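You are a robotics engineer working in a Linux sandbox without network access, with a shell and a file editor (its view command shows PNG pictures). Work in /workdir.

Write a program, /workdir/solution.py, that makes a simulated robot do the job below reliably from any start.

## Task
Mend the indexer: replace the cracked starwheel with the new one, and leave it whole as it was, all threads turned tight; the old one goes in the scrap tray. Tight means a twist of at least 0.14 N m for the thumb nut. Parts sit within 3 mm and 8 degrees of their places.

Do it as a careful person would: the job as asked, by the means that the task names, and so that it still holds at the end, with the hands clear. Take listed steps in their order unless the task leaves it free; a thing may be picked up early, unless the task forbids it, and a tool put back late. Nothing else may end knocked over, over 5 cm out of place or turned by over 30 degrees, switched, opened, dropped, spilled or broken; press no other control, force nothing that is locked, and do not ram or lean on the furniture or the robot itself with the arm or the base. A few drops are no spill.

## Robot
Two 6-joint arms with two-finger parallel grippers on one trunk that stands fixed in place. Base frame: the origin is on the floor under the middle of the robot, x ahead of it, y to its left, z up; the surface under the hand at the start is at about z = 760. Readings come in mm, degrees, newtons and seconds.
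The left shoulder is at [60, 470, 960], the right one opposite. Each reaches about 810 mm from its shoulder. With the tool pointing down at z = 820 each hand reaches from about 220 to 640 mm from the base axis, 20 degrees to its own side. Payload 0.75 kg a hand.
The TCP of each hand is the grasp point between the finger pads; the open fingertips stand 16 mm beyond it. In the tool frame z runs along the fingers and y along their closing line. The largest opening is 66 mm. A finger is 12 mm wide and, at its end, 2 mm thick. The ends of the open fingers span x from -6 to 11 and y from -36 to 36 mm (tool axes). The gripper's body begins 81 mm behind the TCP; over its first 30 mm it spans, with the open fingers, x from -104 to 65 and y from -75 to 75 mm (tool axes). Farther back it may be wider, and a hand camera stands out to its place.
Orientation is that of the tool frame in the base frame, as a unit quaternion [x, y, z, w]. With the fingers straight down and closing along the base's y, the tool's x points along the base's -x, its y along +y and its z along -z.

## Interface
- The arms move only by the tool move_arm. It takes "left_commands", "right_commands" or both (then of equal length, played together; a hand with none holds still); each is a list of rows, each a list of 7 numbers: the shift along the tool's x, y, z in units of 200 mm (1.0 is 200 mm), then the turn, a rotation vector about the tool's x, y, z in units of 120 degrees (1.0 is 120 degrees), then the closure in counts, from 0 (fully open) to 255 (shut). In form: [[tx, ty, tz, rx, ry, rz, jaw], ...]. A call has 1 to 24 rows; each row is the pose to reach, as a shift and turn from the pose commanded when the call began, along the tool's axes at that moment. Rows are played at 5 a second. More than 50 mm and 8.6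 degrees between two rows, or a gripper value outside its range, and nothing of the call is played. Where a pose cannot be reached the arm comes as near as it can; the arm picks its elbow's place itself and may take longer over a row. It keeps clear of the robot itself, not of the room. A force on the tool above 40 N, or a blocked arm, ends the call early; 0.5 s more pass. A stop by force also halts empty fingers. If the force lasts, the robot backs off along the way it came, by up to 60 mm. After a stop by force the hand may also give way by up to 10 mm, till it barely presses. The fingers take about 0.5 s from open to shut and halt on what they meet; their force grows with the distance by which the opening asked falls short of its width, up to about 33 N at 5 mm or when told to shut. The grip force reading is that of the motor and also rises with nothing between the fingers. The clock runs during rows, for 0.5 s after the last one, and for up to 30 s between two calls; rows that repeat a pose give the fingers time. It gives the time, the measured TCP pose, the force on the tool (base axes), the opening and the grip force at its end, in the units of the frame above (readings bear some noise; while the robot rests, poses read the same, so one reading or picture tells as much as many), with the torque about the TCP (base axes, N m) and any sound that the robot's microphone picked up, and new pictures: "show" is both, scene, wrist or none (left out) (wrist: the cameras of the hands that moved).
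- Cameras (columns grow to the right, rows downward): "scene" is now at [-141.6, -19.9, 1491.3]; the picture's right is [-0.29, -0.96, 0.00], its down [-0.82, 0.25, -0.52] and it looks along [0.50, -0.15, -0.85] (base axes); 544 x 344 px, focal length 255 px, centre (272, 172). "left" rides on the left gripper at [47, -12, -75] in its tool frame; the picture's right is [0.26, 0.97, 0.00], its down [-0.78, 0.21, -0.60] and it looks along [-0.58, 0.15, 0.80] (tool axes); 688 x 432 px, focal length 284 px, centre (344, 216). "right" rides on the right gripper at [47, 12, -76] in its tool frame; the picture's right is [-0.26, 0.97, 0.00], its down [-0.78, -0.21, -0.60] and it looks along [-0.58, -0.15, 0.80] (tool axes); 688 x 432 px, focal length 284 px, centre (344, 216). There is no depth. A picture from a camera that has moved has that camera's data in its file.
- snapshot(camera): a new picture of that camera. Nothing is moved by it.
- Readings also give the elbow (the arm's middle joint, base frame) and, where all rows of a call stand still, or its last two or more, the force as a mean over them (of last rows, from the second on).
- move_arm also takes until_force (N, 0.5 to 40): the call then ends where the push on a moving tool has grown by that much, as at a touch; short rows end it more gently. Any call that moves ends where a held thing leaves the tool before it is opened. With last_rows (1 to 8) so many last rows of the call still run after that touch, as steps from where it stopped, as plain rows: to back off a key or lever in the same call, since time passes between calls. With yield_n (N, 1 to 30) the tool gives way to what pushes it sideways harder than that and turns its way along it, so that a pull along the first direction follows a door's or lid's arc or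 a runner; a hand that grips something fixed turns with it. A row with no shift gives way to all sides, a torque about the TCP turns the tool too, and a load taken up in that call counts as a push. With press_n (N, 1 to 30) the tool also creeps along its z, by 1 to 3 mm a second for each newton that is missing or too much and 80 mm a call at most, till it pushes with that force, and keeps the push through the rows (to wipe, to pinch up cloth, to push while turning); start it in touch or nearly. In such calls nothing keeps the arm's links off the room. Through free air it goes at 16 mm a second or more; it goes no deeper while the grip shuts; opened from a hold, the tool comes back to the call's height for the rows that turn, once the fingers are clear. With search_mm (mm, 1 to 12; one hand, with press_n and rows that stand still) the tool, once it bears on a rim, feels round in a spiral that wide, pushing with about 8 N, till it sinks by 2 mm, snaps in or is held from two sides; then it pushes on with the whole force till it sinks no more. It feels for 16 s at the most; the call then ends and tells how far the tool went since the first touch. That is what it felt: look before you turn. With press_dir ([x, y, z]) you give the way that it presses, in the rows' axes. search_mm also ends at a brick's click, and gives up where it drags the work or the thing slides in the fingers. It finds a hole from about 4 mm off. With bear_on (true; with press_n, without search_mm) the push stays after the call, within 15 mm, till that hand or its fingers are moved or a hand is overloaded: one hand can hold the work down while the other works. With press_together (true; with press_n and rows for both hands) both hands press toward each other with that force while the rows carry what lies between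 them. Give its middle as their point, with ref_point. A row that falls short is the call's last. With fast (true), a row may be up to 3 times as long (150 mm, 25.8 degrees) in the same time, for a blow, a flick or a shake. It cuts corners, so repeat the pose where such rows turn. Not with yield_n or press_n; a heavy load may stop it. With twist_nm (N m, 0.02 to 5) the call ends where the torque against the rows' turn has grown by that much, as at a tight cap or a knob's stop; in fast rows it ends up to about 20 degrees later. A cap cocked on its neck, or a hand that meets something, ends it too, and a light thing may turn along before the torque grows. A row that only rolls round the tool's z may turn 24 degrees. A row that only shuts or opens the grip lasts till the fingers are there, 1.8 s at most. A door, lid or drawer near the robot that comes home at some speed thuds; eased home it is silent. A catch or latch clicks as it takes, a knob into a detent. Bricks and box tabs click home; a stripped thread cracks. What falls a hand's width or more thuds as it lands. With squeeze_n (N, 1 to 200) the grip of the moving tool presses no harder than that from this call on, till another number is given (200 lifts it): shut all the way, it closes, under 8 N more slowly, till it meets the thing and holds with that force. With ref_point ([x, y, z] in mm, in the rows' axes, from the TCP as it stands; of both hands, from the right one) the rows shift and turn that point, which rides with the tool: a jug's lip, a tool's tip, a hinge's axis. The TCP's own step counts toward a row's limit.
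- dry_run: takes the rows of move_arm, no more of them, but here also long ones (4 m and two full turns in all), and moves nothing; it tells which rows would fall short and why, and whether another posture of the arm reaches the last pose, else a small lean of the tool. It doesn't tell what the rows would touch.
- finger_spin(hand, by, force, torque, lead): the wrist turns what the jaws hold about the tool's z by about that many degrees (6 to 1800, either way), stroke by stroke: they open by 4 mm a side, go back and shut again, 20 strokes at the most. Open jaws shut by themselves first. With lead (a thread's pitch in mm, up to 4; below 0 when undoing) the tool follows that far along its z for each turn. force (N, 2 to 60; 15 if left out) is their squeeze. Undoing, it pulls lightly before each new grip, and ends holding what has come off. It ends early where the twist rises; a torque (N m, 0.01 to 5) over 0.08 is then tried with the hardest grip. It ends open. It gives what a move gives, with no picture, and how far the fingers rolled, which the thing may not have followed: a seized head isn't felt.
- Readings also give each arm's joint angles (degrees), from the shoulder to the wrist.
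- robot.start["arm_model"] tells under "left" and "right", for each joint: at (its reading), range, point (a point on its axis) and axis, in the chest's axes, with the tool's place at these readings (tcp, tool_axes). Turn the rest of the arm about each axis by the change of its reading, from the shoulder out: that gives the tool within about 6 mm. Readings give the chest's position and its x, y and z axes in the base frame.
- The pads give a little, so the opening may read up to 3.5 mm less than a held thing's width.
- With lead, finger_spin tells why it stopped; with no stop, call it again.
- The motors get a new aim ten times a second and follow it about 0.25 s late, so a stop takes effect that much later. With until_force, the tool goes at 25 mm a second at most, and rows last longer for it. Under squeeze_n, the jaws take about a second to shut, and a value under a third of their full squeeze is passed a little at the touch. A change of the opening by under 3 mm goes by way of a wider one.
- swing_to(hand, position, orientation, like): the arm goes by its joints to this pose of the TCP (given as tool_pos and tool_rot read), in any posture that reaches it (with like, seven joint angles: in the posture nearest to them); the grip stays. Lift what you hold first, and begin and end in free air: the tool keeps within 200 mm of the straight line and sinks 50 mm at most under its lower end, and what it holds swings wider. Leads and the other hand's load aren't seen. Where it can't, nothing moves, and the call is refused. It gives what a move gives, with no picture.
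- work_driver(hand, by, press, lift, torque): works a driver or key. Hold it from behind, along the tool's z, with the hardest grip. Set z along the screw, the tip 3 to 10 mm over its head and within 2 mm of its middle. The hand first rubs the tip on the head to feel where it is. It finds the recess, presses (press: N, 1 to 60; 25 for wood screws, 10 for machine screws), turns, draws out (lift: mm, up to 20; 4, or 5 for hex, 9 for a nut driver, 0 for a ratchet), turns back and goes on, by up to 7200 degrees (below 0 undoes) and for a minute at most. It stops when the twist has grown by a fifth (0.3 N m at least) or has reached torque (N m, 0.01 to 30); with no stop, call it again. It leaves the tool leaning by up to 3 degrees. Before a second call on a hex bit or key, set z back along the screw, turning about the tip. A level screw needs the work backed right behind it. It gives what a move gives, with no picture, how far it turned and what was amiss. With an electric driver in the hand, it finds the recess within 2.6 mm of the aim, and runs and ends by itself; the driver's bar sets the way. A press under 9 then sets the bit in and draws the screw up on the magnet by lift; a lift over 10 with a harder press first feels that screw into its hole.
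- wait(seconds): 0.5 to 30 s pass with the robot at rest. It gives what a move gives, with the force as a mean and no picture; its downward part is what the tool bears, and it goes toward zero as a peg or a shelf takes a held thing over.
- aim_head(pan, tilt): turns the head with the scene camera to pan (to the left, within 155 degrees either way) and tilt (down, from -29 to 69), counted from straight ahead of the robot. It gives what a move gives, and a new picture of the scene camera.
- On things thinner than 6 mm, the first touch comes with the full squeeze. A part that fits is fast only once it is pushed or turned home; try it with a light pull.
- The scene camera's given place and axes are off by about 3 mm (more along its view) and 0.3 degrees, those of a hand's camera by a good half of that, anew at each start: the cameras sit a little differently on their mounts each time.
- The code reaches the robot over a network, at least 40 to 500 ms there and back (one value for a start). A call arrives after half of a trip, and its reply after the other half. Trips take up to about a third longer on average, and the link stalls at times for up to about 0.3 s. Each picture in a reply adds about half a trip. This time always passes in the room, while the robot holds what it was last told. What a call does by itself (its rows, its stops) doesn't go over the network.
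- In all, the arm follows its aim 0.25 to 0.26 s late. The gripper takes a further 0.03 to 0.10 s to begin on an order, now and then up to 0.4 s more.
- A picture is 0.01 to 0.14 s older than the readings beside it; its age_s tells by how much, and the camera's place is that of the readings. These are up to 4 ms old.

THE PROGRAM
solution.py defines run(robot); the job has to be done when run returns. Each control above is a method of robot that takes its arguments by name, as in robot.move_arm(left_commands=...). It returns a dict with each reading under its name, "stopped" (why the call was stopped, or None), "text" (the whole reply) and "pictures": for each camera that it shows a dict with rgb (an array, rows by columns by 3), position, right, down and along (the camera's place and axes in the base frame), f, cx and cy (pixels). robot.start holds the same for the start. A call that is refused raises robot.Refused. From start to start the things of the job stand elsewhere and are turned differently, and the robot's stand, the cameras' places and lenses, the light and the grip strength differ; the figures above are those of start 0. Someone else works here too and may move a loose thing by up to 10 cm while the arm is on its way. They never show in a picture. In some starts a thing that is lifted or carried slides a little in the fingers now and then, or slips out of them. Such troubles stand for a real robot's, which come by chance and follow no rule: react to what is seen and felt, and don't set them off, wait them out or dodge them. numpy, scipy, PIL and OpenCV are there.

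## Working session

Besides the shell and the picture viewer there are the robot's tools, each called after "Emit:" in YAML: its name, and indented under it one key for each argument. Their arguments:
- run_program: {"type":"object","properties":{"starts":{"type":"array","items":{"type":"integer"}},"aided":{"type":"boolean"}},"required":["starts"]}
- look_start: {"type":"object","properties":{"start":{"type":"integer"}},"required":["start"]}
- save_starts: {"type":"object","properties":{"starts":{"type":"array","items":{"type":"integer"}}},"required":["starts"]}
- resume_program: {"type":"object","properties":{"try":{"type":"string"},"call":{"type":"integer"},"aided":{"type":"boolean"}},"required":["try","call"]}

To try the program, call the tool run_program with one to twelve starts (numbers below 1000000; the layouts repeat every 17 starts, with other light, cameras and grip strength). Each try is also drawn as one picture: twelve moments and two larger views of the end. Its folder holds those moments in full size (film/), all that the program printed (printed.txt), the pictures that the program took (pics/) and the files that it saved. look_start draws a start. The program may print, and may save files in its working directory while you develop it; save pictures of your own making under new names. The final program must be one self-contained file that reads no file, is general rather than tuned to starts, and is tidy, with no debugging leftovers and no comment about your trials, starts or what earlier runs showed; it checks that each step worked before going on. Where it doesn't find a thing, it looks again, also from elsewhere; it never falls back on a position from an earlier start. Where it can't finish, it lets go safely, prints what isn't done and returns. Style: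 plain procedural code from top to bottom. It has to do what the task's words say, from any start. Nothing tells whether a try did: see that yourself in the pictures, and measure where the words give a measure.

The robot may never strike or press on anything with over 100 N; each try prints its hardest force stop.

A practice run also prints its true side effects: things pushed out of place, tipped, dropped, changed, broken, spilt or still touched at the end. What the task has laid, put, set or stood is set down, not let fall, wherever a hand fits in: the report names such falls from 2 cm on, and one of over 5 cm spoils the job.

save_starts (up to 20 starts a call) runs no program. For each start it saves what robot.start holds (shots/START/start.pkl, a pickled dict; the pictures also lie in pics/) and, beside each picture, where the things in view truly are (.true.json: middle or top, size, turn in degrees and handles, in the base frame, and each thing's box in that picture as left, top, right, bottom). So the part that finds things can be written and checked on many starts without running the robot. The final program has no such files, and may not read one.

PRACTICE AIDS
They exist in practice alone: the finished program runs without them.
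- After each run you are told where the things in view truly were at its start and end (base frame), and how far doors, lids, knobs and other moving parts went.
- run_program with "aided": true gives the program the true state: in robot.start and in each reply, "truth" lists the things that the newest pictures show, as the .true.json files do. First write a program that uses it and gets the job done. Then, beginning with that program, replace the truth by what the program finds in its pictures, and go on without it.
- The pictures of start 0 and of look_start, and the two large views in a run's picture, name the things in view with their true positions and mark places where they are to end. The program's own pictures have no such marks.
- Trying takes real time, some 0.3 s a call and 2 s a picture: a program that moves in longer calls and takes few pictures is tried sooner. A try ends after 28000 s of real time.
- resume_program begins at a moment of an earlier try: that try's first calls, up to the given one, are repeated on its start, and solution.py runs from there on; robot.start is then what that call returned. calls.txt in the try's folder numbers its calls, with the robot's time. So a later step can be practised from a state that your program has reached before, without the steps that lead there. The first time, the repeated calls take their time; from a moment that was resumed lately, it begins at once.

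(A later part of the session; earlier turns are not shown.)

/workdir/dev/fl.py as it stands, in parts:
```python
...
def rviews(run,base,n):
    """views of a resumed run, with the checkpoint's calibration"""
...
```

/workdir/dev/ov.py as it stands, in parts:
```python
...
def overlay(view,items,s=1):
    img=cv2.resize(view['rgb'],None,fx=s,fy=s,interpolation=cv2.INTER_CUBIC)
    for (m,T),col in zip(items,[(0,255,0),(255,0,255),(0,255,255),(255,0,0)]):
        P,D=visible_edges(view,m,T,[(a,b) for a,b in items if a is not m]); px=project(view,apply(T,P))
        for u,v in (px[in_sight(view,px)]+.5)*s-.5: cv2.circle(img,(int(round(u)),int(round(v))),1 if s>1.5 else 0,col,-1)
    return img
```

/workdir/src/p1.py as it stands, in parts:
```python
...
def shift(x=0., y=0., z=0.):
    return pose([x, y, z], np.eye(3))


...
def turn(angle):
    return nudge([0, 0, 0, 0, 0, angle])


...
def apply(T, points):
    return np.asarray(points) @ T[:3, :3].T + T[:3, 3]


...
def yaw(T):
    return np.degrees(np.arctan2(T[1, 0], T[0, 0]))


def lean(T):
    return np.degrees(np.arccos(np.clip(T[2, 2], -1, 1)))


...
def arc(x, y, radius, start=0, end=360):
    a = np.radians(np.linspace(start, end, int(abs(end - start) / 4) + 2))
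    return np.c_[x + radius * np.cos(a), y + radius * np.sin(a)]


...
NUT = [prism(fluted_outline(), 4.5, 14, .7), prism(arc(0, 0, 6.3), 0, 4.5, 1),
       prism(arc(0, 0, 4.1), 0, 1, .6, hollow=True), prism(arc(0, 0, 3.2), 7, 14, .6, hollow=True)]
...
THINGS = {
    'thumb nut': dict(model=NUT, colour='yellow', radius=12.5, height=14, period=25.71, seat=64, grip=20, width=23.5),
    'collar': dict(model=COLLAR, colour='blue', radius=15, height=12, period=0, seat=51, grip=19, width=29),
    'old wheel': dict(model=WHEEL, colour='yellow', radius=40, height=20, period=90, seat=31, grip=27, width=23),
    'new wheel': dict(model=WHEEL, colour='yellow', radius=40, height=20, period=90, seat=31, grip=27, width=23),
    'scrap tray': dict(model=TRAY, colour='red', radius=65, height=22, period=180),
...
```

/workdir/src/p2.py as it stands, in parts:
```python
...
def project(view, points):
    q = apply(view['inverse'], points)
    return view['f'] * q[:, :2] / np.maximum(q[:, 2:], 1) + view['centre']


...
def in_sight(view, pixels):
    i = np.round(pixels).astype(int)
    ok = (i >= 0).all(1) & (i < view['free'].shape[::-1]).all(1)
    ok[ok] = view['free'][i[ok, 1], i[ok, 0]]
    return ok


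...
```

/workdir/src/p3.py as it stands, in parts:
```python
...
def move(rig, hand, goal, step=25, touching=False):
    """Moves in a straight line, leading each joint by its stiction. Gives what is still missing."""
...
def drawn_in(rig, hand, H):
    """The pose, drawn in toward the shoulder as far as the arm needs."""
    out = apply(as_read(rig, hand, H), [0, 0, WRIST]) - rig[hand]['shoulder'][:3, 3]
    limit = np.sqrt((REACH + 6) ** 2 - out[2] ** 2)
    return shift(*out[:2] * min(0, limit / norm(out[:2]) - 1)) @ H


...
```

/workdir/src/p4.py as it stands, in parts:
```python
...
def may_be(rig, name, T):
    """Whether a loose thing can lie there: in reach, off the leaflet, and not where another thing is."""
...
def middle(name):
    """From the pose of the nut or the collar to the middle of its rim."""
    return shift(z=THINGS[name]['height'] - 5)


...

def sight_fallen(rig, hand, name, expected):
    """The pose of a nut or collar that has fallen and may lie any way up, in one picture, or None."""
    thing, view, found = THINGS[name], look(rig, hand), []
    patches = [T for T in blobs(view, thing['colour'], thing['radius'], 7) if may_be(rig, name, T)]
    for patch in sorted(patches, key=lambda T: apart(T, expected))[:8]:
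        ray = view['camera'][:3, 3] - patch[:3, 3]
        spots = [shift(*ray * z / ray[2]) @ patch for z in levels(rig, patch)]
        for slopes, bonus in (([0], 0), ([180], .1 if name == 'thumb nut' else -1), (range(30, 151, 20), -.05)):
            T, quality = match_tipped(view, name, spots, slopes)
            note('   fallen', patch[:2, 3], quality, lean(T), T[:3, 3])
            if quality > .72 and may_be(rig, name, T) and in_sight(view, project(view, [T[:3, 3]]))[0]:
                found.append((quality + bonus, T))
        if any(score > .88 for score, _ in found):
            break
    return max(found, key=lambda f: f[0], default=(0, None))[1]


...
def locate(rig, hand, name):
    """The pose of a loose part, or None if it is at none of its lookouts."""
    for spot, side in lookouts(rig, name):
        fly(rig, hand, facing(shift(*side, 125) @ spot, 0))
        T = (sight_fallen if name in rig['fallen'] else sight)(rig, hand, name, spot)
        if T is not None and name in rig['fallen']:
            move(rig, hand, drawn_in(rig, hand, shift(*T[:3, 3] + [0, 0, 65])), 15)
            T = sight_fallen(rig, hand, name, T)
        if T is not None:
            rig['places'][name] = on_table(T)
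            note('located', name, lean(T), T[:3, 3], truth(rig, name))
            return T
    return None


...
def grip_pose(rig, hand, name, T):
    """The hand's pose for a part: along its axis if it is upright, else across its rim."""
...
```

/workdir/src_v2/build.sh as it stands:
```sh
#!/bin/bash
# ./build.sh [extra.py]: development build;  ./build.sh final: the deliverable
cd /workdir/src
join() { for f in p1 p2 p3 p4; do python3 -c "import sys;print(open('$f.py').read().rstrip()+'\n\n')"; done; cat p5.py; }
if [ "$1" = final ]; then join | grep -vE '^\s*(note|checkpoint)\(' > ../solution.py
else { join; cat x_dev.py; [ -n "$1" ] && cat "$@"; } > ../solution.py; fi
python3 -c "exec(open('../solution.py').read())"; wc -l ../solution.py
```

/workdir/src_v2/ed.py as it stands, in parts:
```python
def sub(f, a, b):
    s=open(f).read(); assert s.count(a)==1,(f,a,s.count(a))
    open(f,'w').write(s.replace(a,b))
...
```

```bash
cd /workdir/src; cat p5.py x_dev.py x8.py; cat ../dev/t5.py ../dev/fl.py
```

```text
# ---------------------------------------------------------------- work at the post

NUT_LOOSE = 70          # the nut's height where it leaves its thread, whose pitch is 1 mm
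STROKE = (-100, 20)     # the hand's turn at the two ends of a stroke
PUSH = (0, 1.3, .3)     # how far the arm's first three joints aim ahead for a light push down
TIGHT = .2              # N m beyond the wrist's friction


def level(rig, hand):
    """The height of the held part's underside over the table."""
    return part_pose(rig, hand)[2, 3] - TABLE_Z


def hand_turn(rig, hand):
    return offset(rig['site'], hand_pose(rig, hand))[5]


def off_axis(rig, hand):
    return rig['site'][:2, 3] - part_pose(rig, hand)[:2, 3]


def along_post(rig, hand, height, step=2.5):
    """Moves the held part up or down the post, toward this height."""
    way = shift(*off_axis(rig, hand), height - level(rig, hand))
    move(rig, hand, way @ hand_pose(rig, hand), step, touching=True)


def wiggle(rig, hand, radius, swing):
    """Feels round the post's axis in a spiral with the wrist, while shoulder and elbow push down."""
    angles, centre = joint_angles(rig, hand), off_axis(rig, hand)
    sway = inv(forward(rig[hand], angles)[1][:2, 3:5])
    aims = []
    for k in range(1, 25):
        size, a = min(1, k / 14, (24 - k) / 2), k * np.pi / 4
        aims.append(angles + np.r_[PUSH, sway @ (centre + size * radius * np.array([np.cos(a), np.sin(a)])),
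                                   size * swing * np.sin(k * np.pi / 6)])
    play(rig, hand, aims)


def past(rig, hand, ledge):
    """Whether the held part is round the post and below this ledge."""
    note('level', ledge, offset(rig['site'], part_pose(rig, hand)), rig['now'][hand + '_contact_force'], truth(rig, rig[hand]['holds']))
    return level(rig, hand) < ledge - 3 and norm(off_axis(rig, hand)) < 4


def pass_ledge(rig, hand, ledge, radius, swing):
    """Lowers the held part past an edge on which it may catch, pushing and wiggling by turns."""
    for attempt in range(4):
        if attempt % 2:
            wiggle(rig, hand, radius, swing)
        else:
            along_post(rig, hand, ledge - 5.5)
        if not holding(rig, hand) or past(rig, hand, ledge):
            return holding(rig, hand)
    return False


def lift_clear(rig, hand):
    """Draws the held part up until it is clear of the post."""
    for _ in range(10):
        if not holding(rig, hand) or level(rig, hand) > STUD_TOP + 6:
            break
        along_post(rig, hand, min(level(rig, hand) + 18, STUD_TOP + 14), 5)
        note('lift', offset(rig['site'], part_pose(rig, hand)), rig['now'][hand + '_contact_force'], truth(rig, rig[hand]['holds']))
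    else:
        name = rig[hand]['holds']
        let_go(rig, hand)
        raise RuntimeError(f'the {name} is stuck on the post')
    if holding(rig, hand):
        track(rig, hand)
    return holding(rig, hand)


def grasp_on_post(rig, hand, name, height, angle):
    """Takes hold of a part that sits on the post at this height."""
    thing = THINGS[name]
    set_jaws(rig, hand, thing['width'] + 15)
    settle(rig, hand, rig['site'] @ shift(z=height + thing['grip'] + 14) @ turn(angle), 2, 10)
    track(rig, hand)
    return grasp(rig, hand, name, rig['site'] @ shift(z=height) @ turn(angle))


def grip_anew(rig, hand, height, angle):
    """Opens round the nut, turns back to this angle and shuts again."""
    set_jaws(rig, hand, THINGS['thumb nut']['width'] + 15)
    rig[hand]['holds'] = None
    roll(rig, hand, angle - hand_turn(rig, hand))
    if grasp(rig, hand, 'thumb nut', rig['site'] @ shift(z=height) @ turn(angle)):
        return True
    return any(grasp_on_post(rig, hand, 'thumb nut', height, angle) for _ in range(2))


def comes_off(rig, hand):
    """Tries the nut with a light pull."""
    start = level(rig, hand)
    for rise in (8, 14):
        along_post(rig, hand, start + rise, 4)
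        note('pull', rise, level(rig, hand) - start, rig['now'][hand + '_contact_force'], truth(rig, 'thumb nut'))
        if level(rig, hand) < start + rise - 5:
            along_post(rig, hand, start)
            return False
    return True


def unscrew(rig, hand, height):
    """Turns the held nut, stroke by stroke, until it comes off."""
    for stroke in range(36):
        roll(rig, hand, STROKE[1] - STROKE[0], 20 if stroke else 8)
        height = min(height + 1 / 3, NUT_LOOSE)
        note('undo', stroke, opening(rig, hand), rig['now'][hand + '_wrist_torque'], truth(rig, 'thumb nut'))
        if height > NUT_LOOSE - .5 and comes_off(rig, hand):
            return True
        if not grip_anew(rig, hand, height, STROKE[0]):
            break
    let_go(rig, hand)
    return False


def take_from_post(rig, hand, name, T):
    """Takes the topmost part off the post."""
    _, _, height, _, _, angle = offset(rig['site'], T)
    if name in rig['on_post']:
        height = THINGS[name]['seat'] if abs(height - THINGS[name]['seat']) < 2.5 else height
    if not grasp_on_post(rig, hand, name, height, STROKE[0] if name == 'thumb nut' else angle):
        return False
    if name == 'thumb nut' and not unscrew(rig, hand, height):
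        return False
    rig['on_post'] = [other for other in rig['on_post'] if other != name]
    rig['places'][name] = rig['site']
    return lift_clear(rig, hand)


def slide_on(rig, hand):
    """Puts the held part over the post and lowers it as far as it goes."""
    arm, name = rig[hand], rig[hand]['holds']
    if not carry(rig, hand, rig['site'], STUD_TOP + 12):
        return False
    for attempt in range(4):
        if attempt:
            settle(rig, hand, rig['site'] @ shift(z=STUD_TOP + 6) @ inv(arm['hold']), .8, 6)
        if not holding(rig, hand):
            return False
        track(rig, hand)
        note('aim', offset(rig['site'], part_pose(rig, hand)), truth(rig, name))
        if not arm['square']:
            set_down(rig, hand, free_spot(rig, name, [hand]))
            return False
        if attempt and apart(rig['site'], part_pose(rig, hand)) < 1.2:
            break
    for ledge, radius, swing in ((STUD_TOP, 3.5, 0), (63.5, 3.5, 0), (38.8, 1.5, 5)):
        if ledge > THINGS[name]['seat'] and not pass_ledge(rig, hand, ledge, radius, swing):
            lift_clear(rig, hand)
            return False
    along_post(rig, hand, (NUT_LOOSE if name == 'thumb nut' else THINGS[name]['seat']) - 4)
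    if name == 'thumb nut' and holding(rig, hand):
        roll(rig, hand, STROKE[0] - hand_turn(rig, hand), 10)
    note('seat', offset(rig['site'], part_pose(rig, hand)), rig['now'][hand + '_contact_force'], truth(rig, name))
    if holding(rig, hand) and past(rig, hand, STUD_TOP):
        return True
    lift_clear(rig, hand)
    return False


def twist(rig, hand):
    return rig['now'][hand + '_wrist_torque'][2]


def tighten(rig, hand, friction):
    """Turns on, a degree at a time, until the nut has borne the twist that counts as tight."""
    for _ in range(10):
        roll(rig, hand, -1)
        note('tighten', twist(rig, hand), friction, truth(rig, 'thumb nut'))
        if twist(rig, hand) - friction > TIGHT:
            return True
    return False


def screw_down(rig, hand):
    """Turns the held nut onto its thread and on, stroke by stroke, until it is tight."""
    seat, height = THINGS['thumb nut']['seat'], NUT_LOOSE
    friction = [twist(rig, hand)]
    for stroke in range(36):
        height = max(height - 1 / 3, seat)
        if not grip_anew(rig, hand, height, STROKE[1]):
            return False
        if stroke < 2:
            along_post(rig, hand, level(rig, hand) - 3)
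        roll(rig, hand, STROKE[0] - STROKE[1], 20 if height > seat + 1.2 else 5, twist_nm=TIGHT)
        note('do up', stroke, hand_turn(rig, hand), rig['now'][hand + '_wrist_torque'], truth(rig, 'thumb nut'))
        if not rig['now']['stopped'] and twist(rig, hand) < np.median(friction) + TIGHT / 2:
            friction.append(twist(rig, hand))
        elif tighten(rig, hand, np.median(friction)):
            return True
    return False


# ---------------------------------------------------------------- the job

def take(rig, hand, name):
    """One attempt to get a part into this hand, from the post or from where it lies."""
    withdraw(rig, HANDS[hand == 'left'])
    if opening(rig, hand) < 30:
        set_jaws(rig, hand, 60)
    if not rig[hand]['error'].any():
        sight_indexer(rig, hand)
    if name in rig['on_post'] or apart(rig['places'][name], rig['site']) < 25:
        T = sight_on_post(rig, hand, name)
        if T is not None:
            return take_from_post(rig, hand, name, T)
        if name in rig['on_post']:
            sight_indexer(rig, hand)
            return False
    T = locate(rig, hand, name)
    if T is not None and in_reach(rig, hand, T) and pick(rig, hand, name, T) and lean(rig[hand]['hold']) > 20:
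        tip_upright(rig, hand)
    return holding(rig, hand)


def fetch(rig, hand, name):
    """Gets a part into this hand. Where it is out of reach, the other hand passes it on by way of the table."""
    for _ in range(12):
        if holding(rig, hand):
            return
        place = rig['site'] if name in rig['on_post'] else rig['places'][name]
        taker = next((h for h in HANDS if holding(rig, h)), None)
        if taker is None:
            taker = hand if in_reach(rig, hand, place) else nearest_hand(rig, place)
            take(rig, taker, name)
        if taker != hand and holding(rig, taker):
            set_down(rig, taker, free_spot(rig, name, HANDS))
    if not holding(rig, hand):
        raise RuntimeError(f'the {name} could not be picked up')


def put_aside(rig, name):
    hand = nearest_hand(rig, rig['site'])
    fetch(rig, hand, name)
    if not set_down(rig, hand, free_spot(rig, name, [hand])):
        return False
    return sight(rig, hand, name, rig['places'][name]) is not None


def scrap(rig, name):
    hand = nearest_hand(rig, rig['places']['scrap tray'])
    fetch(rig, hand, name)
    if not carry(rig, hand, facing(shift(-5, -95) @ rig['places']['scrap tray'], 0), 60):
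        return False
    tray = sight(rig, hand, 'scrap tray', rig['places']['scrap tray'])
    if tray is None:
        survey(rig, 'scrap tray', overviews(rig))
        return False
    if not set_down(rig, hand, facing(on_table(tray), 0, 90) @ shift(z=TRAY_FLOOR)):
        return False
    T = locate(rig, hand, name)
    return T is not None and apart(tray, T) < 25 and lean(T) < 6


def fit_on(rig, name):
    hand = nearest_hand(rig, rig['site'])
    fetch(rig, hand, name)
    if not slide_on(rig, hand):
        return False
    fast = name != 'thumb nut' or screw_down(rig, hand)
    let_go(rig, hand)
    T = sight_on_post(rig, hand, name)
    if not fast or T is None:
        return False
    miss = offset(rig['site'] @ shift(z=THINGS[name]['seat']), T)
    if norm(miss[:2]) > 2.5 or miss[2] > 2 or name == 'new wheel' and abs(miss[5]) > 6:
        return False
    rig['on_post'].append(name)
    del rig['places'][name]
    return True


STEPS = [(put_aside, 'thumb nut', 'taking off the thumb nut'),
         (put_aside, 'collar', 'taking off the collar'),
         (scrap, 'old wheel', 'putting the cracked starwheel in the scrap tray'),
         (fit_on, 'new wheel', 'fitting the new starwheel'),
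         (fit_on, 'collar', 'fitting the collar'),
         (fit_on, 'thumb nut', 'screwing the thumb nut tight')]


def survey_all(rig):
    view = survey_indexer(rig)
    for name in ('scrap tray', 'new wheel'):
        if not survey(rig, name, [view]) and not survey(rig, name, overviews(rig)):
            raise RuntimeError(f'the {name} is nowhere to be seen')


def clear_hands(rig):
    """Sets down whatever is still held and takes both hands away."""
    for hand in HANDS:
        if holding(rig, hand):
            set_down(rig, hand, free_spot(rig, rig[hand]['holds'], [hand]))
        withdraw(rig, hand)


def run(robot):
    rig, left = set_up(robot), list(STEPS)
    try:
        survey_all(rig)
        for step, name, words in STEPS:
            if not any(step(rig, name) for _ in range(5)):
                raise RuntimeError(f'{words} keeps failing')
            left.pop(0)
            checkpoint(rig, words)
    except (RuntimeError, robot.Refused) as trouble:
        print(f'Stopped: {trouble}. Not done: {", ".join(words for _, _, words in left)}.')
    try:
        clear_hands(rig)
    except robot.Refused as trouble:
        print(f'The hands could not be taken clear: {trouble}')
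    if not left:
        print('The indexer is mended and the cracked starwheel is in the scrap tray.')


import pickle, os, sys
np.set_printoptions(precision=1,suppress=True,linewidth=200)
TN={'thumb nut':'thumb nut','collar':'thrust collar','old wheel':'cracked starwheel','new wheel':'new starwheel'}
def truth(rig,name):
    for t in rig['now'].get('truth',[]):
        if t['name']==TN.get(name,name) and 'size' in t and 'centre' in t: return (t['centre'][0],t['centre'][1],t['foot_top_z'][0]-760,t['yaw'],t['tilt'])
    return ''
class Logged:
    def __init__(s,robot,n=0): s.robot=robot; s.log=[]; s.start=robot.start; s.Refused=robot.Refused; s.n=n
    def __getattr__(s,name):
        if name.startswith('__'): raise AttributeError(name)
        def f(**kw):
            r=getattr(s.robot,name)(**kw); s.log.append((name,kw,r)); s.n+=1
            if r.get('stopped'): note('STOP',r['stopped'])
            if r.get('sound'): note('SOUND',r['sound']); print('SOUND',s.n,r['sound'])
            return r
        return f
def checkpoint(rig,tag):
    n=rig['robot'].n
    pickle.dump({k:v for k,v in rig.items() if k!='robot'},open(f'ck{n}.pkl','wb')); note('CHECKPOINT',tag,n,rig['now']['time'])
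def restore(robot,run,n):
    rig=pickle.load(open(f'/workdir/runs/{run}/ck{n}.pkl','rb')); rig['robot']=robot; robot.n=n
    return rig
VERBOSE=False
def traced(f):
    def g(rig,hand,*a,**k):
        e=f(rig,hand,*a,**k)
        if VERBOSE or norm(e[:3])>8 and not k.get('touching'): note('     ',f.__name__,hand[0],hand_pose(rig,hand)[:3,3],e,rig['now'][hand+'_contact_force'],opening(rig,hand))
        return e
    return g
move=traced(move); trim=traced(trim)
LOG=[None]
class Lazy:
    f=None
    def write(s,t):
        s.f=s.f or open('notes.txt','w'); s.f.write(t)
    def flush(s): s.f and s.f.flush()
NOTES=Lazy()
def note(*a):
    def f(x):
        if isinstance(x,np.ndarray) and x.shape==(4,4): return str(offset(np.eye(4),x))
        if isinstance(x,(float,np.floating)): return '%.2f'%x
        return str(x)
    print(LOG[0].n if LOG[0] else '',*map(f,a),file=NOTES,flush=True)
main=run
def run(robot):
    L=LOG[0]=Logged(robot)
    try: main(L)
    finally: pickle.dump((robot.start,L.log),open('log.pkl','wb'))
import json
CFG=dict(run='025_start209',n=263,count=14,seed=1,wild=.5)
try: CFG.update(json.load(open('/workdir/dev/cfg.json')))
except FileNotFoundError: pass
play0=play; HOOK=[None]
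def play(rig,hand,aims,**o):
    if HOOK[0] is None: return play0(rig,hand,aims,**o)
    arm=rig[hand]; i=int(HOOK[0]*len(aims)); HOOK[0]=None
    start=forward(arm,arm['aim'])[0]@FLIP; aims=aims[:i+3]; aims=aims+aims[-1:]*(i+3-len(aims))
    rows=[[*(offset(start,forward(arm,a)[0]@FLIP)/ROW_UNITS).tolist(),110 if i<=k else 255] for k,a in enumerate(aims)]
    r=call(rig,'move_arm',**{hand+'_commands':rows}); arm['aim']=joint_angles(rig,hand) if r['stopped'] else aims[-1]
    call(rig,'wait',seconds=1.5); arm['jaw']=110
    return False
def main(robot):
    rig=restore(robot,CFG['run'],CFG['n']); rig.setdefault('fallen',set()); rng=np.random.default_rng(CFG['seed'])
    name=CFG.get('name','thumb nut'); h=nearest_hand(rig,rig['site'])
    for k in range(CFG['count']):
        n0=robot.n
        try: fetch(rig,h,name)
        except RuntimeError as e:
            print('FAILED',k,e,robot.n); return
        if k: print('   recovered in',robot.n-n0,'calls; tilt now',truth(rig,name)[4:],flush=True)
        T=on_table(part_pose(rig,h)); arm=rig[h]
        if rng.random()<CFG['wild']:
            S=facing(free_spot(rig,name,[h],20),0)
            carry(rig,h,S@shift(x=30),70)
            move(rig,h,S@shift(x=35,z=90)@turn(rng.uniform(-40,40))@tilt(-rng.uniform(40,60)))
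            HOOK[0]=0; move(rig,h,hand_pose(rig,h))
        else:
            S=facing(rig['site']@shift(-100,0),0) if apart(T,rig['site'])<80 else T
            carry(rig,h,S,89)
            if holding(rig,h):
                HOOK[0]=rng.uniform(0,.6); move(rig,h,rig['site']@shift(z=89)@inv(arm['hold']),20)
        HOOK[0]=None
        rig['places'][name]=on_table(part_pose(rig,h)); holding(rig,h)
        t=truth(rig,name)
        if t and t[2]<-50: print('FLOOR'); return
        print(k,'call',robot.n,'dropped at',offset(rig['site'],hand_pose(rig,h))[:3],'landed',(np.array(t[:2])-rig['site'][:2,3],t[2:]) if t else None,flush=True)
    fetch(rig,h,name); set_down(rig,h,free_spot(rig,name,[h])); clear_hands(rig)
exec(open('/workdir/dev/fl.py').read())
import time
for run,ks in (('028_start209',(282,284,286,304,306,322,326,338,340,342,344)),('026_start209',(281,283,286,288,290,306,325,327))):
    rig,V=rviews(run,'025_start209',263); name='thumb nut'
    for k in ks:
        v,t,H=V[k]; t=t[name]; look=lambda *a:v; t0=time.time(); log=[]
        note=lambda *a:log.append(a)
        T=sight_fallen(rig,'left',name,H)
        top=sorted(log,key=lambda a:-a[2])[:3]
        print(k,t['centre'],t['tilt'],'->',None if T is None else ((T@shift(z=7))[:3,3],round(lean(T))),len(log)//3,'%.1fs'%(time.time()-t0),[('%.2f'%a[2],round(a[3]),a[4][:2].round().tolist()) for a in top])
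exec(open('/workdir/dev/ov.py').read())
exec(open('/workdir/src/p4.py').read())
import json
def note(*a): pass
def rviews(run,base,n):
    """views of a resumed run, with the checkpoint's calibration"""
    st,L=pickle.load(open(f'/workdir/runs/{run}/log.pkl','rb'))
    rig=pickle.load(open(f'/workdir/runs/{base}/ck{n}.pkl','rb')); rig['fallen']=set(); out={}
    for i,(nm,kw,r) in enumerate(L):
        rig['now']={**rig['now'],**r}
        if nm=='snapshot':
            h=kw['camera']; tool=hand_pose(rig,h)@FLIP; v=make_view(r['pictures'][h],tool@rig[h]['mount']); mask_fingers(v,tool,opening(rig,h))
            out[i+n+1]=(v,{t['name']:t for t in r.get('truth',[])},hand_pose(rig,h))
    return rig,out
```

```bash
cd /workdir; cat dev/ov.py; cat src/ed.py; time python3 dev/t5.py; ls runs | tail -8
```

```text
import pickle,sys
sys.path.insert(0,'/workdir/dev')
from mont import mont
exec(open('/workdir/src/p1.py').read()+open('/workdir/src/p2.py').read()+open('/workdir/src/p3.py').read())
np.set_printoptions(precision=1,suppress=True,linewidth=200)
def views(run,start=None):
    """(call index, hand, view, hand pose, reading) for each snapshot of a run"""
    st,L=pickle.load(open(f'/workdir/runs/{run}/log.pkl','rb'))
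    s0=st if 'arm_model' in st and st.get('time',0)==0 else pickle.load(open('/workdir/shots/%s/start.pkl'%(start or run.split('start')[1]),'rb'))
    class R: pass
    R.start=s0; rig=set_up(R); rig['now']={**s0,**st}; out=[]
    for i,(n,kw,r) in enumerate(L):
        rig['now']={**rig['now'],**r}
        if n=='snapshot' and kw['camera']!='scene':
            h=kw['camera']; tool=hand_pose(rig,h)@FLIP; v=make_view(r['pictures'][h],tool@rig[h]['mount']); mask_fingers(v,tool,opening(rig,h))
            out.append((i+1,h,v,hand_pose(rig,h),rig['now']))
    return out
def overlay(view,items,s=1):
    img=cv2.resize(view['rgb'],None,fx=s,fy=s,interpolation=cv2.INTER_CUBIC)
    for (m,T),col in zip(items,[(0,255,0),(255,0,255),(0,255,255),(255,0,0)]):
        P,D=visible_edges(view,m,T,[(a,b) for a,b in items if a is not m]); px=project(view,apply(T,P))
        for u,v in (px[in_sight(view,px)]+.5)*s-.5: cv2.circle(img,(int(round(u)),int(round(v))),1 if s>1.5 else 0,col,-1)
    return img
def sub(f, a, b):
    s=open(f).read(); assert s.count(a)==1,(f,a,s.count(a))
    open(f,'w').write(s.replace(a,b))
def between(f, a, b, new):
    s=open(f).read(); i=s.index(a); j=s.index(b,i+1) if b else len(s)
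    open(f,'w').write(s[:i]+new+s[j:])
282 [324.0, 75.0, 773.0] 90 -> (array([325.6,  74.3, 773.6]), 89) 7 3.7s [('0.90', 89, [332.0, 72.0]), ('0.77', 55, [332.0, 182.0]), ('0.67', 57, [442.0, 91.0])]
284 [324.0, 75.0, 773.0] 90 -> (array([324.3,  73.8, 772.5]), 89) 4 2.2s [('0.93', 89, [331.0, 72.0]), ('0.87', 116, [340.0, 195.0]), ('0.74', 72, [324.0, 255.0])]
286 [324.0, 75.0, 773.0] 90 -> (array([326.5,  74.7, 773. ]), 89) 1 0.7s [('0.94', 89, [333.0, 73.0]), ('0.38', 178, [325.0, 75.0]), ('0.35', 1, [324.0, 76.0])]
304 [274.0, 65.0, 767.0] 0 -> (array([275. ,  63.4, 764.2]), 3) 1 0.5s [('0.93', 3, [275.0, 63.0]), ('0.79', 31, [282.0, 63.0]), ('0.66', 178, [275.0, 64.0])]
306 [274.0, 65.0, 767.0] 0 -> (array([276.3,  64.4, 766.6]), 3) 1 0.6s [('0.97', 3, [276.0, 64.0]), ('0.65', 179, [276.0, 64.0]), ('0.55', 49, [285.0, 68.0])]
322 [369.0, 96.0, 793.0] 125 -> (array([371.3,  93.6, 792. ]), 126) 7 4.0s [('0.83', 126, [370.0, 99.0]), ('0.69', 56, [445.0, 89.0]), ('0.65', 0, [388.0, 93.0])]
326 [369.0, 96.0, 793.0] 125 -> (array([310.6, 237.3, 772.7]), 41) 8 5.2s [('0.76', 41, [307.0, 234.0]), ('0.74', 43, [401.0, 82.0]), ('0.74', 43, [401.0, 81.0])]
338 [369.0, 96.0, 793.0] 125 -> (array([371.5,  94.7, 792.9]), 126) 8 4.5s [('0.79', 126, [370.0, 100.0]), ('0.73', 113, [345.0, 194.0]), ('0.61', 3, [375.0, 94.0])]
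340 [369.0, 96.0, 793.0] 125 -> (array([371. ,  93.8, 792.6]), 126) 7 4.2s [('0.87', 126, [370.0, 99.0]), ('0.79', 56, [332.0, 182.0]), ('0.68', 58, [444.0, 90.0])]
342 [369.0, 96.0, 793.0] 125 -> None 4 1.6s [('0.70', 93, [317.0, 183.0]), ('0.68', 110, [337.0, 195.0]), ('0.63', 69, [294.0, 210.0])]
344 [369.0, 96.0, 793.0] 125 -> (array([310.5, 236.9, 772.8]), 42) 8 5.1s [('0.80', 42, [307.0, 234.0]), ('0.77', 44, [401.0, 82.0]), ('0.75', 73, [325.0, 187.0])]
281 [290.0, 99.0, 767.0] 180 -> None 6 4.1s [('0.68', 75, [431.0, 27.0]), ('0.53', 74, [442.0, 30.0]), ('0.52', 88, [404.0, 88.0])]
283 [290.0, 99.0, 767.0] 180 -> None 5 3.4s [('0.64', 130, [354.0, 202.0]), ('0.53', 51, [428.0, 42.0]), ('0.48', 57, [400.0, 84.0])]
286 [290.0, 99.0, 767.0] 180 -> (array([336.5, 186.8, 772.3]), 69) 8 4.0s [('0.80', 69, [332.0, 182.0]), ('0.78', 113, [445.0, 75.0]), ('0.65', 71, [389.0, 33.0])]
288 [290.0, 99.0, 767.0] 180 -> (array([293.2,  99.3, 768.7]), 178) 5 3.3s [('0.88', 178, [293.0, 99.0]), ('0.83', 1, [293.0, 99.0]), ('0.79', 50, [405.0, 97.0])]
290 [290.0, 99.0, 767.0] 180 -> (array([293.4,  97.9, 767.2]), 179) 1 0.6s [('0.95', 179, [293.0, 98.0]), ('0.88', 3, [293.0, 98.0]), ('0.67', 29, [299.0, 98.0])]
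306 [292.0, 132.0, 767.0] 0 -> (array([294.4, 130.7, 768.4]), 1) 1 0.5s [('0.94', 1, [294.0, 131.0]), ('0.82', 28, [296.0, 137.0]), ('0.65', 178, [295.0, 130.0])]
325 [287.0, 123.0, 767.0] 180 -> (array([288.9, 121.7, 768.4]), 180) 1 0.5s [('0.89', 1, [289.0, 122.0]), ('0.85', 180, [289.0, 122.0]), ('0.65', 27, [291.0, 127.0])]
327 [287.0, 123.0, 767.0] 180 -> (array([290.2, 122.8, 768.6]), 179) 1 0.6s [('0.84', 179, [290.0, 123.0]), ('0.79', 1, [290.0, 123.0]), ('0.56', 30, [291.0, 127.0])]
024_start213
024_start214
024_start219
025_start208
025_start209
026_start209
027_start209
028_start209
real	0m51.539s
user	0m49.011s
sys	0m0.920s
```

```bash
cd /workdir; cat dev/mont.py; cat > dev/t6.py <<'E'
exec(open('/workdir/dev/fl.py').read())
ims=[]
for run,ks in (('028_start209',(284,326,342,344)),('026_start209',(281,286))):
    rig,V=rviews(run,'025_start209',263); name='thumb nut'
    for k in ks:
        v,t,H=V[k]; t=t[name]; look=lambda *a:v; log=[]
        mt=match_tipped
        def match_tipped(*a,mt=mt):
            r=mt(*a); log.append(r); return r
        T=sight_fallen(rig,'left',name,H); match_tipped=mt
        top=sorted(log,key=lambda a:-a[1])[:3]
        im=overlay(v,[(list(NUT),T) for T,q in top],1)
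        p=project(v,[t['centre']])[0]; cv2.circle(im,tuple(int(x) for x in p),22,(255,255,255),1)
        cv2.putText(im,str(k)+' '+' '.join('%.2f'%q for T,q in top),(5,20),0,.6,(255,255,255),2); ims.append(im)
from PIL import Image
Image.fromarray(np.vstack([np.hstack(ims[i:i+2]) for i in (0,2,4)])).save('/workdir/dev/m.png')
E
python3 dev/t6.py
```

```text
import sys
from PIL import Image
def mont(files,out,cols=2,scale=1.0,crop=None,rot=0):
    ims=[Image.open(f).convert('RGB') if isinstance(f,str) else Image.fromarray(f) for f in files]
    if crop: ims=[i.crop(crop) for i in ims]
    if rot: ims=[i.rotate(rot) for i in ims]
    ims=[i.resize((int(i.width*scale),int(i.height*scale)),Image.LANCZOS) for i in ims]
    w=max(i.width for i in ims);h=max(i.height for i in ims)
    W=Image.new('RGB',(w*cols,h*((len(ims)+cols-1)//cols)))
    for k,i in enumerate(ims): W.paste(i,((k%cols)*w,(k//cols)*h))
    W.save(out)
```

View /workdir/dev/m.png

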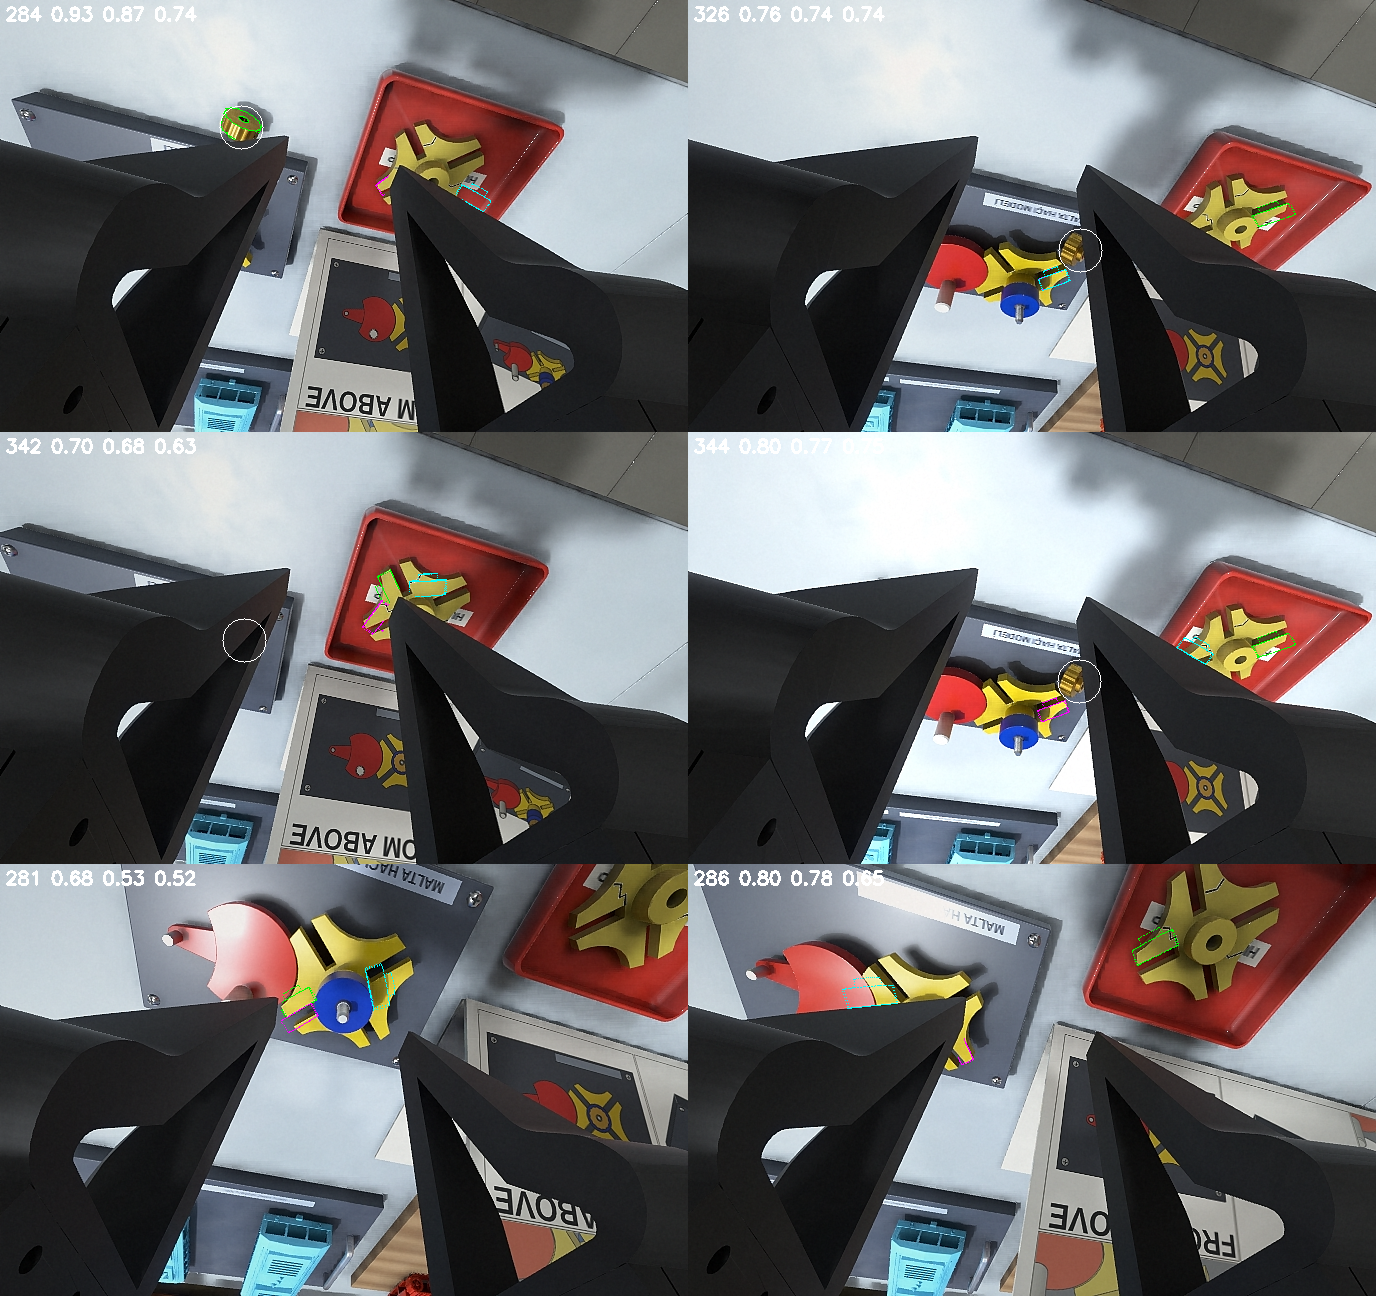

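```bash
cd /workdir/src; cat > /tmp/e.py <<'E'
from ed import *
sub('p4.py','''def sight_fallen(rig, hand, name, expected):''','''def plainly_seen(view, name, T):
    """Whether most of a round part is in the picture, and not edge-on, where any straight edges would pass for it."""
    thing, ray = THINGS[name], apply(inv(T @ middle(name)), view['camera'][:3, 3])
    rim = apply(T @ middle(name), np.insert(arc(0, 0, thing['radius']), 2, 0, axis=1))
    return abs(ray[2]) > .25 * norm(ray) and in_sight(view, project(view, rim)).mean() > .65


def sight_fallen(rig, hand, name, expected):''')
sub('p4.py','''            if quality > .72 and may_be(rig, name, T) and in_sight(view, project(view, [T[:3, 3]]))[0]:''','''            if quality > .72 and may_be(rig, name, T) and plainly_seen(view, name, T):''')
E
PYTHONPATH=. python3 /tmp/e.py; cd ..; cat > dev/t5.py <<'E'
exec(open('/workdir/dev/fl.py').read())
import time
from multiprocessing import Pool
def one(a):
    global look,note,match_tipped
    run,k=a
    rig,V=rviews(run,'025_start209',263); name='thumb nut'
    v,t,H=V[k]; t=t[name]; look=lambda *a:v; t0=time.time(); log=[]
    mt=match_tipped
    def match_tipped(*a):
        r=mt(*a); log.append(r); return r
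    T=sight_fallen(rig,'left',name,H); match_tipped=mt
    top=sorted([(q,U) for U,q in log if plainly_seen(v,name,U)],key=lambda a:-a[0])[:3]
    def c(U):
        ray=apply(inv(U@middle(name)),v['camera'][:3,3]); return round(abs(ray[2])/norm(ray),2)
    return str((k,t['centre'],t['tilt'],'->',None if T is None else ((T@shift(z=7))[:3,3].round().tolist(),round(lean(T))),'%.1fs'%(time.time()-t0),[('%.2f'%q,round(lean(U)),float(c(U)),U[:2,3].round().tolist()) for q,U in top]))
jobs=[(run,k) for run,ks in (('028_start209',(282,284,286,304,306,322,326,338,340,342,344)),('026_start209',(281,283,286,288,290,306,325,327))) for k in ks]
for r in Pool(4).map(one,jobs): print(r)
E
nproc; OMP_NUM_THREADS=1 python3 dev/t5.py
```

```text
2
(282, [324.0, 75.0, 773.0], 90, '->', ([326.0, 74.0, 774.0], 89), '8.2s', [('0.90', 89, 0.25, [332.0, 72.0]), ('0.59', 1, 0.98, [323.0, 75.0]), ('0.50', 3, 0.75, [462.0, 86.0])])
(284, [324.0, 75.0, 773.0], 90, '->', ([324.0, 74.0, 772.0], 89), '5.5s', [('0.93', 89, 0.46, [331.0, 72.0]), ('0.53', 1, 0.88, [324.0, 72.0]), ('0.51', 179, 0.88, [325.0, 71.0])])
(286, [324.0, 75.0, 773.0], 90, '->', ([327.0, 75.0, 773.0], 89), '1.5s', [('0.94', 89, 0.28, [333.0, 73.0]), ('0.38', 178, 0.96, [325.0, 75.0]), ('0.35', 1, 0.96, [324.0, 76.0])])
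(304, [274.0, 65.0, 767.0], 0, '->', ([275.0, 63.0, 764.0], 3), '1.0s', [('0.93', 3, 0.95, [275.0, 63.0]), ('0.79', 31, 0.97, [282.0, 63.0]), ('0.66', 178, 0.95, [275.0, 64.0])])
(306, [274.0, 65.0, 767.0], 0, '->', ([276.0, 64.0, 767.0], 3), '1.7s', [('0.97', 3, 0.9, [276.0, 64.0]), ('0.65', 179, 0.93, [276.0, 64.0]), ('0.55', 49, 0.9, [285.0, 68.0])])
(322, [369.0, 96.0, 793.0], 125, '->', ([371.0, 94.0, 792.0], 126), '11.2s', [('0.83', 126, 0.54, [370.0, 99.0]), ('0.65', 0, 0.85, [388.0, 93.0]), ('0.56', 1, 0.72, [463.0, 83.0])])
(326, [369.0, 96.0, 793.0], 125, '->', None, '15.9s', [('0.57', 4, 0.63, [425.0, 94.0]), ('0.56', 4, 0.63, [424.0, 93.0]), ('0.52', 1, 0.61, [333.0, 227.0])])
(338, [369.0, 96.0, 793.0], 125, '->', ([372.0, 95.0, 793.0], 126), '10.3s', [('0.79', 126, 0.58, [370.0, 100.0]), ('0.61', 3, 0.99, [375.0, 94.0]), ('0.57', 177, 0.99, [374.0, 93.0])])
(340, [369.0, 96.0, 793.0], 125, '->', ([371.0, 94.0, 793.0], 126), '11.3s', [('0.87', 126, 0.52, [370.0, 99.0]), ('0.60', 178, 0.87, [390.0, 94.0]), ('0.56', 2, 0.85, [378.0, 93.0])])
(342, [369.0, 96.0, 793.0], 125, '->', None, '4.4s', [('0.43', 1, 0.87, [307.0, 218.0]), ('0.43', 179, 0.9, [318.0, 186.0]), ('0.42', 1, 0.9, [318.0, 186.0])])
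(344, [369.0, 96.0, 793.0], 125, '->', None, '12.2s', [('0.63', 2, 0.66, [332.0, 225.0]), ('0.61', 3, 0.64, [424.0, 93.0]), ('0.55', 4, 0.56, [312.0, 240.0])])
(281, [290.0, 99.0, 767.0], 180, '->', None, '6.9s', [('0.45', 2, 0.91, [426.0, 78.0]), ('0.45', 0, 0.9, [427.0, 78.0]), ('0.37', 1, 0.89, [462.0, 46.0])])
(283, [290.0, 99.0, 767.0], 180, '->', None, '7.2s', [('0.39', 1, 0.83, [465.0, 50.0]), ('0.35', 0, 0.87, [444.0, 44.0]), ('0.31', 178, 0.81, [461.0, 48.0])])
(286, [290.0, 99.0, 767.0], 180, '->', None, '9.6s', [('0.46', 2, 0.87, [390.0, 43.0]), ('0.45', 178, 0.84, [391.0, 42.0]), ('0.39', 1, 0.92, [339.0, 191.0])])
(288, [290.0, 99.0, 767.0], 180, '->', ([293.0, 99.0, 769.0], 178), '7.6s', [('0.88', 178, 0.87, [293.0, 99.0]), ('0.83', 1, 0.86, [293.0, 99.0]), ('0.59', 30, 0.98, [296.0, 100.0])])
(290, [290.0, 99.0, 767.0], 180, '->', ([293.0, 98.0, 767.0], 179), '1.3s', [('0.95', 179, 0.96, [293.0, 98.0]), ('0.88', 3, 0.95, [293.0, 98.0]), ('0.67', 29, 0.98, [299.0, 98.0])])
(306, [292.0, 132.0, 767.0], 0, '->', ([294.0, 131.0, 768.0], 1), '1.3s', [('0.94', 1, 0.96, [294.0, 131.0]), ('0.82', 28, 0.98, [296.0, 137.0]), ('0.65', 178, 0.97, [295.0, 130.0])])
(325, [287.0, 123.0, 767.0], 180, '->', ([289.0, 122.0, 768.0], 180), '2.0s', [('0.89', 1, 0.98, [289.0, 122.0]), ('0.85', 180, 0.98, [289.0, 122.0]), ('0.65', 27, 0.97, [291.0, 127.0])])
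(327, [287.0, 123.0, 767.0], 180, '->', None, '6.6s', [('0.50', 2, 0.68, [468.0, 83.0]), ('0.49', 2, 0.68, [468.0, 83.0]), ('0.43', 179, 0.67, [469.0, 83.0])])
```

```bash
cd /workdir; sed -e 's/ if plainly_seen(v,name,U)\]/ if q>.66]/; s/\[:3\]$/[:8]/; s/float(c(U)),/float(c(U)),s(U),/' dev/t5.py | sed -e 's/^    def c(U):/    s=lambda U: round(float(in_sight(v,project(v,apply(U@middle(name),np.insert(arc(0,0,12.5),2,0,axis=1)))).mean()),2)\n    def c(U):/' > dev/t7.py; OMP_NUM_THREADS=1 python3 dev/t7.py | sed -e 's/.*s., \[//' 
```

```text
('0.90', 89, 0.25, 1.0, [332.0, 72.0]), ('0.77', 55, 0.02, 1.0, [332.0, 182.0]), ('0.67', 57, 0.02, 1.0, [442.0, 91.0])])
('0.93', 89, 0.46, 0.82, [331.0, 72.0]), ('0.87', 116, 0.04, 0.32, [340.0, 195.0]), ('0.74', 72, 0.02, 1.0, [324.0, 255.0]), ('0.69', 90, 0.02, 0.66, [318.0, 183.0]), ('0.67', 2, 0.83, 0.38, [342.0, 192.0])])
('0.94', 89, 0.28, 1.0, [333.0, 73.0])])
('0.93', 3, 0.95, 1.0, [275.0, 63.0]), ('0.79', 31, 0.97, 1.0, [282.0, 63.0]), ('0.66', 178, 0.95, 1.0, [275.0, 64.0])])
('0.97', 3, 0.9, 1.0, [276.0, 64.0])])
('0.83', 126, 0.54, 1.0, [370.0, 99.0]), ('0.69', 56, 0.02, 1.0, [445.0, 89.0])])
('0.76', 41, 0.01, 1.0, [307.0, 234.0]), ('0.74', 43, 0.02, 1.0, [401.0, 82.0]), ('0.74', 43, 0.02, 1.0, [401.0, 81.0]), ('0.74', 57, 0.02, 1.0, [411.0, 49.0]), ('0.74', 73, 0.02, 1.0, [324.0, 187.0]), ('0.73', 134, 0.02, 0.68, [339.0, 257.0])])
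('0.79', 126, 0.58, 1.0, [370.0, 100.0]), ('0.73', 113, 0.02, 1.0, [345.0, 194.0])])
('0.87', 126, 0.52, 1.0, [370.0, 99.0]), ('0.79', 56, 0.02, 1.0, [332.0, 182.0]), ('0.68', 58, 0.02, 1.0, [444.0, 90.0])])
('0.70', 93, 0.02, 0.59, [317.0, 183.0]), ('0.68', 110, 0.03, 1.0, [337.0, 195.0])])
('0.80', 42, 0.01, 1.0, [307.0, 234.0]), ('0.77', 44, 0.02, 1.0, [401.0, 82.0]), ('0.75', 73, 0.02, 1.0, [325.0, 187.0]), ('0.75', 57, 0.02, 1.0, [410.0, 49.0]), ('0.72', 49, 0.07, 0.77, [413.0, 94.0]), ('0.67', 135, 0.03, 0.73, [339.0, 257.0])])
('0.68', 75, 0.02, 1.0, [431.0, 27.0])])
])
('0.80', 69, 0.02, 1.0, [332.0, 182.0]), ('0.78', 113, 0.03, 0.5, [445.0, 75.0])])
('0.88', 178, 0.87, 0.84, [293.0, 99.0]), ('0.83', 1, 0.86, 0.84, [293.0, 99.0]), ('0.79', 50, 0.97, 0.34, [405.0, 97.0]), ('0.75', 1, 0.81, 0.35, [404.0, 96.0]), ('0.73', 179, 0.81, 0.35, [404.0, 96.0]), ('0.71', 127, 0.02, 1.0, [417.0, 37.0])])
('0.95', 179, 0.96, 1.0, [293.0, 98.0]), ('0.88', 3, 0.95, 1.0, [293.0, 98.0]), ('0.67', 29, 0.98, 1.0, [299.0, 98.0])])
('0.94', 1, 0.96, 1.0, [294.0, 131.0]), ('0.82', 28, 0.98, 1.0, [296.0, 137.0])])
('0.89', 1, 0.98, 1.0, [289.0, 122.0]), ('0.85', 180, 0.98, 1.0, [289.0, 122.0])])
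('0.84', 179, 0.96, 0.57, [290.0, 123.0]), ('0.79', 1, 0.96, 0.57, [290.0, 123.0]), ('0.74', 127, 0.02, 1.0, [344.0, 193.0])])
```

```bash
cd /workdir/src; cat > /tmp/e.py <<'E'
from ed import *
sub('p4.py','''abs(ray[2]) > .25 * norm(ray) and in_sight(view, project(view, rim)).mean() > .65''','''abs(ray[2]) > .12 * norm(ray) and in_sight(view, project(view, rim)).mean() > .5''')
sub('p4.py','''            move(rig, hand, drawn_in(rig, hand, shift(*T[:3, 3] + [0, 0, 65])), 15)
''','''            above = shift(*T[:3, 3] + [0, 0, 65]) @ turn(yaw(grip_pose(rig, hand, name, T)) if 20 < lean(T) < 160 else 0)
            move(rig, hand, drawn_in(rig, hand, above), 15)
''')
E
PYTHONPATH=. python3 /tmp/e.py; echo '{"seed":2,"count":10}' > ../dev/cfg.json; ./build.sh x8.py
```

```text
1383 ../solution.py
```

Emit:
resume_program:
  try: "025_start209"
  call: 263
  aided: true

```text
start 209: the program ran to its end; ended at 1043 s after 214 calls; force stops 0; side effects: geneva nut on the floor; picture: runs/029_start209/film.png
truly, at the start (base frame, mm): new starwheel middle [332.0, -176.0, 770.0], turned 133.0 degrees; thrust collar middle [410.0, 62.0, 817.0], turned -90.0 degrees; thumb nut middle [410.0, 62.0, 831.0], turned -90.0 degrees; cracked starwheel middle [410.0, 62.0, 801.0], turned -90.0 degrees; scrap tray top [320.0, 220.0, 764.0], turned -90.0 degrees; indexer leaflet middle [499.0, 359.0, 893.0], turned -90.0 degrees; driver disc middle [412.0, 5.0, 794.0], turned to 0.0 degrees (shut 0.0, open 360.0); scrap tray middle [320.0, 220.0, 771.0], turned -90.0 degrees
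truly, at the end (base frame, mm): new starwheel middle [410.0, 62.0, 801.0], turned 179.0 degrees; thrust collar middle [410.0, 62.0, 817.0], turned -101.0 degrees; cracked starwheel middle [322.0, 215.0, 774.0], turned -90.0 degrees; scrap tray top [320.0, 220.0, 764.0], turned -90.0 degrees; scrap tray middle [320.0, 220.0, 771.0], turned -90.0 degrees; indexer leaflet middle [499.0, 359.0, 893.0], turned -90.0 degrees; driver disc middle [412.0, 5.0, 794.0], turned to -1.5 degrees (shut 0.0, open 360.0)
truly, parts that move: driver disc turns from 0 (shut) to 360 (open) degrees: 0 at the start, -1.7 to 0 on the way, -1.5 at the end
0 call 278 dropped at [-95.1  23.5  91.1] landed (array([-45.,  -3.]), (15.0, -85.0, 129))
FAILED 1 the thumb nut could not be picked up 477
```

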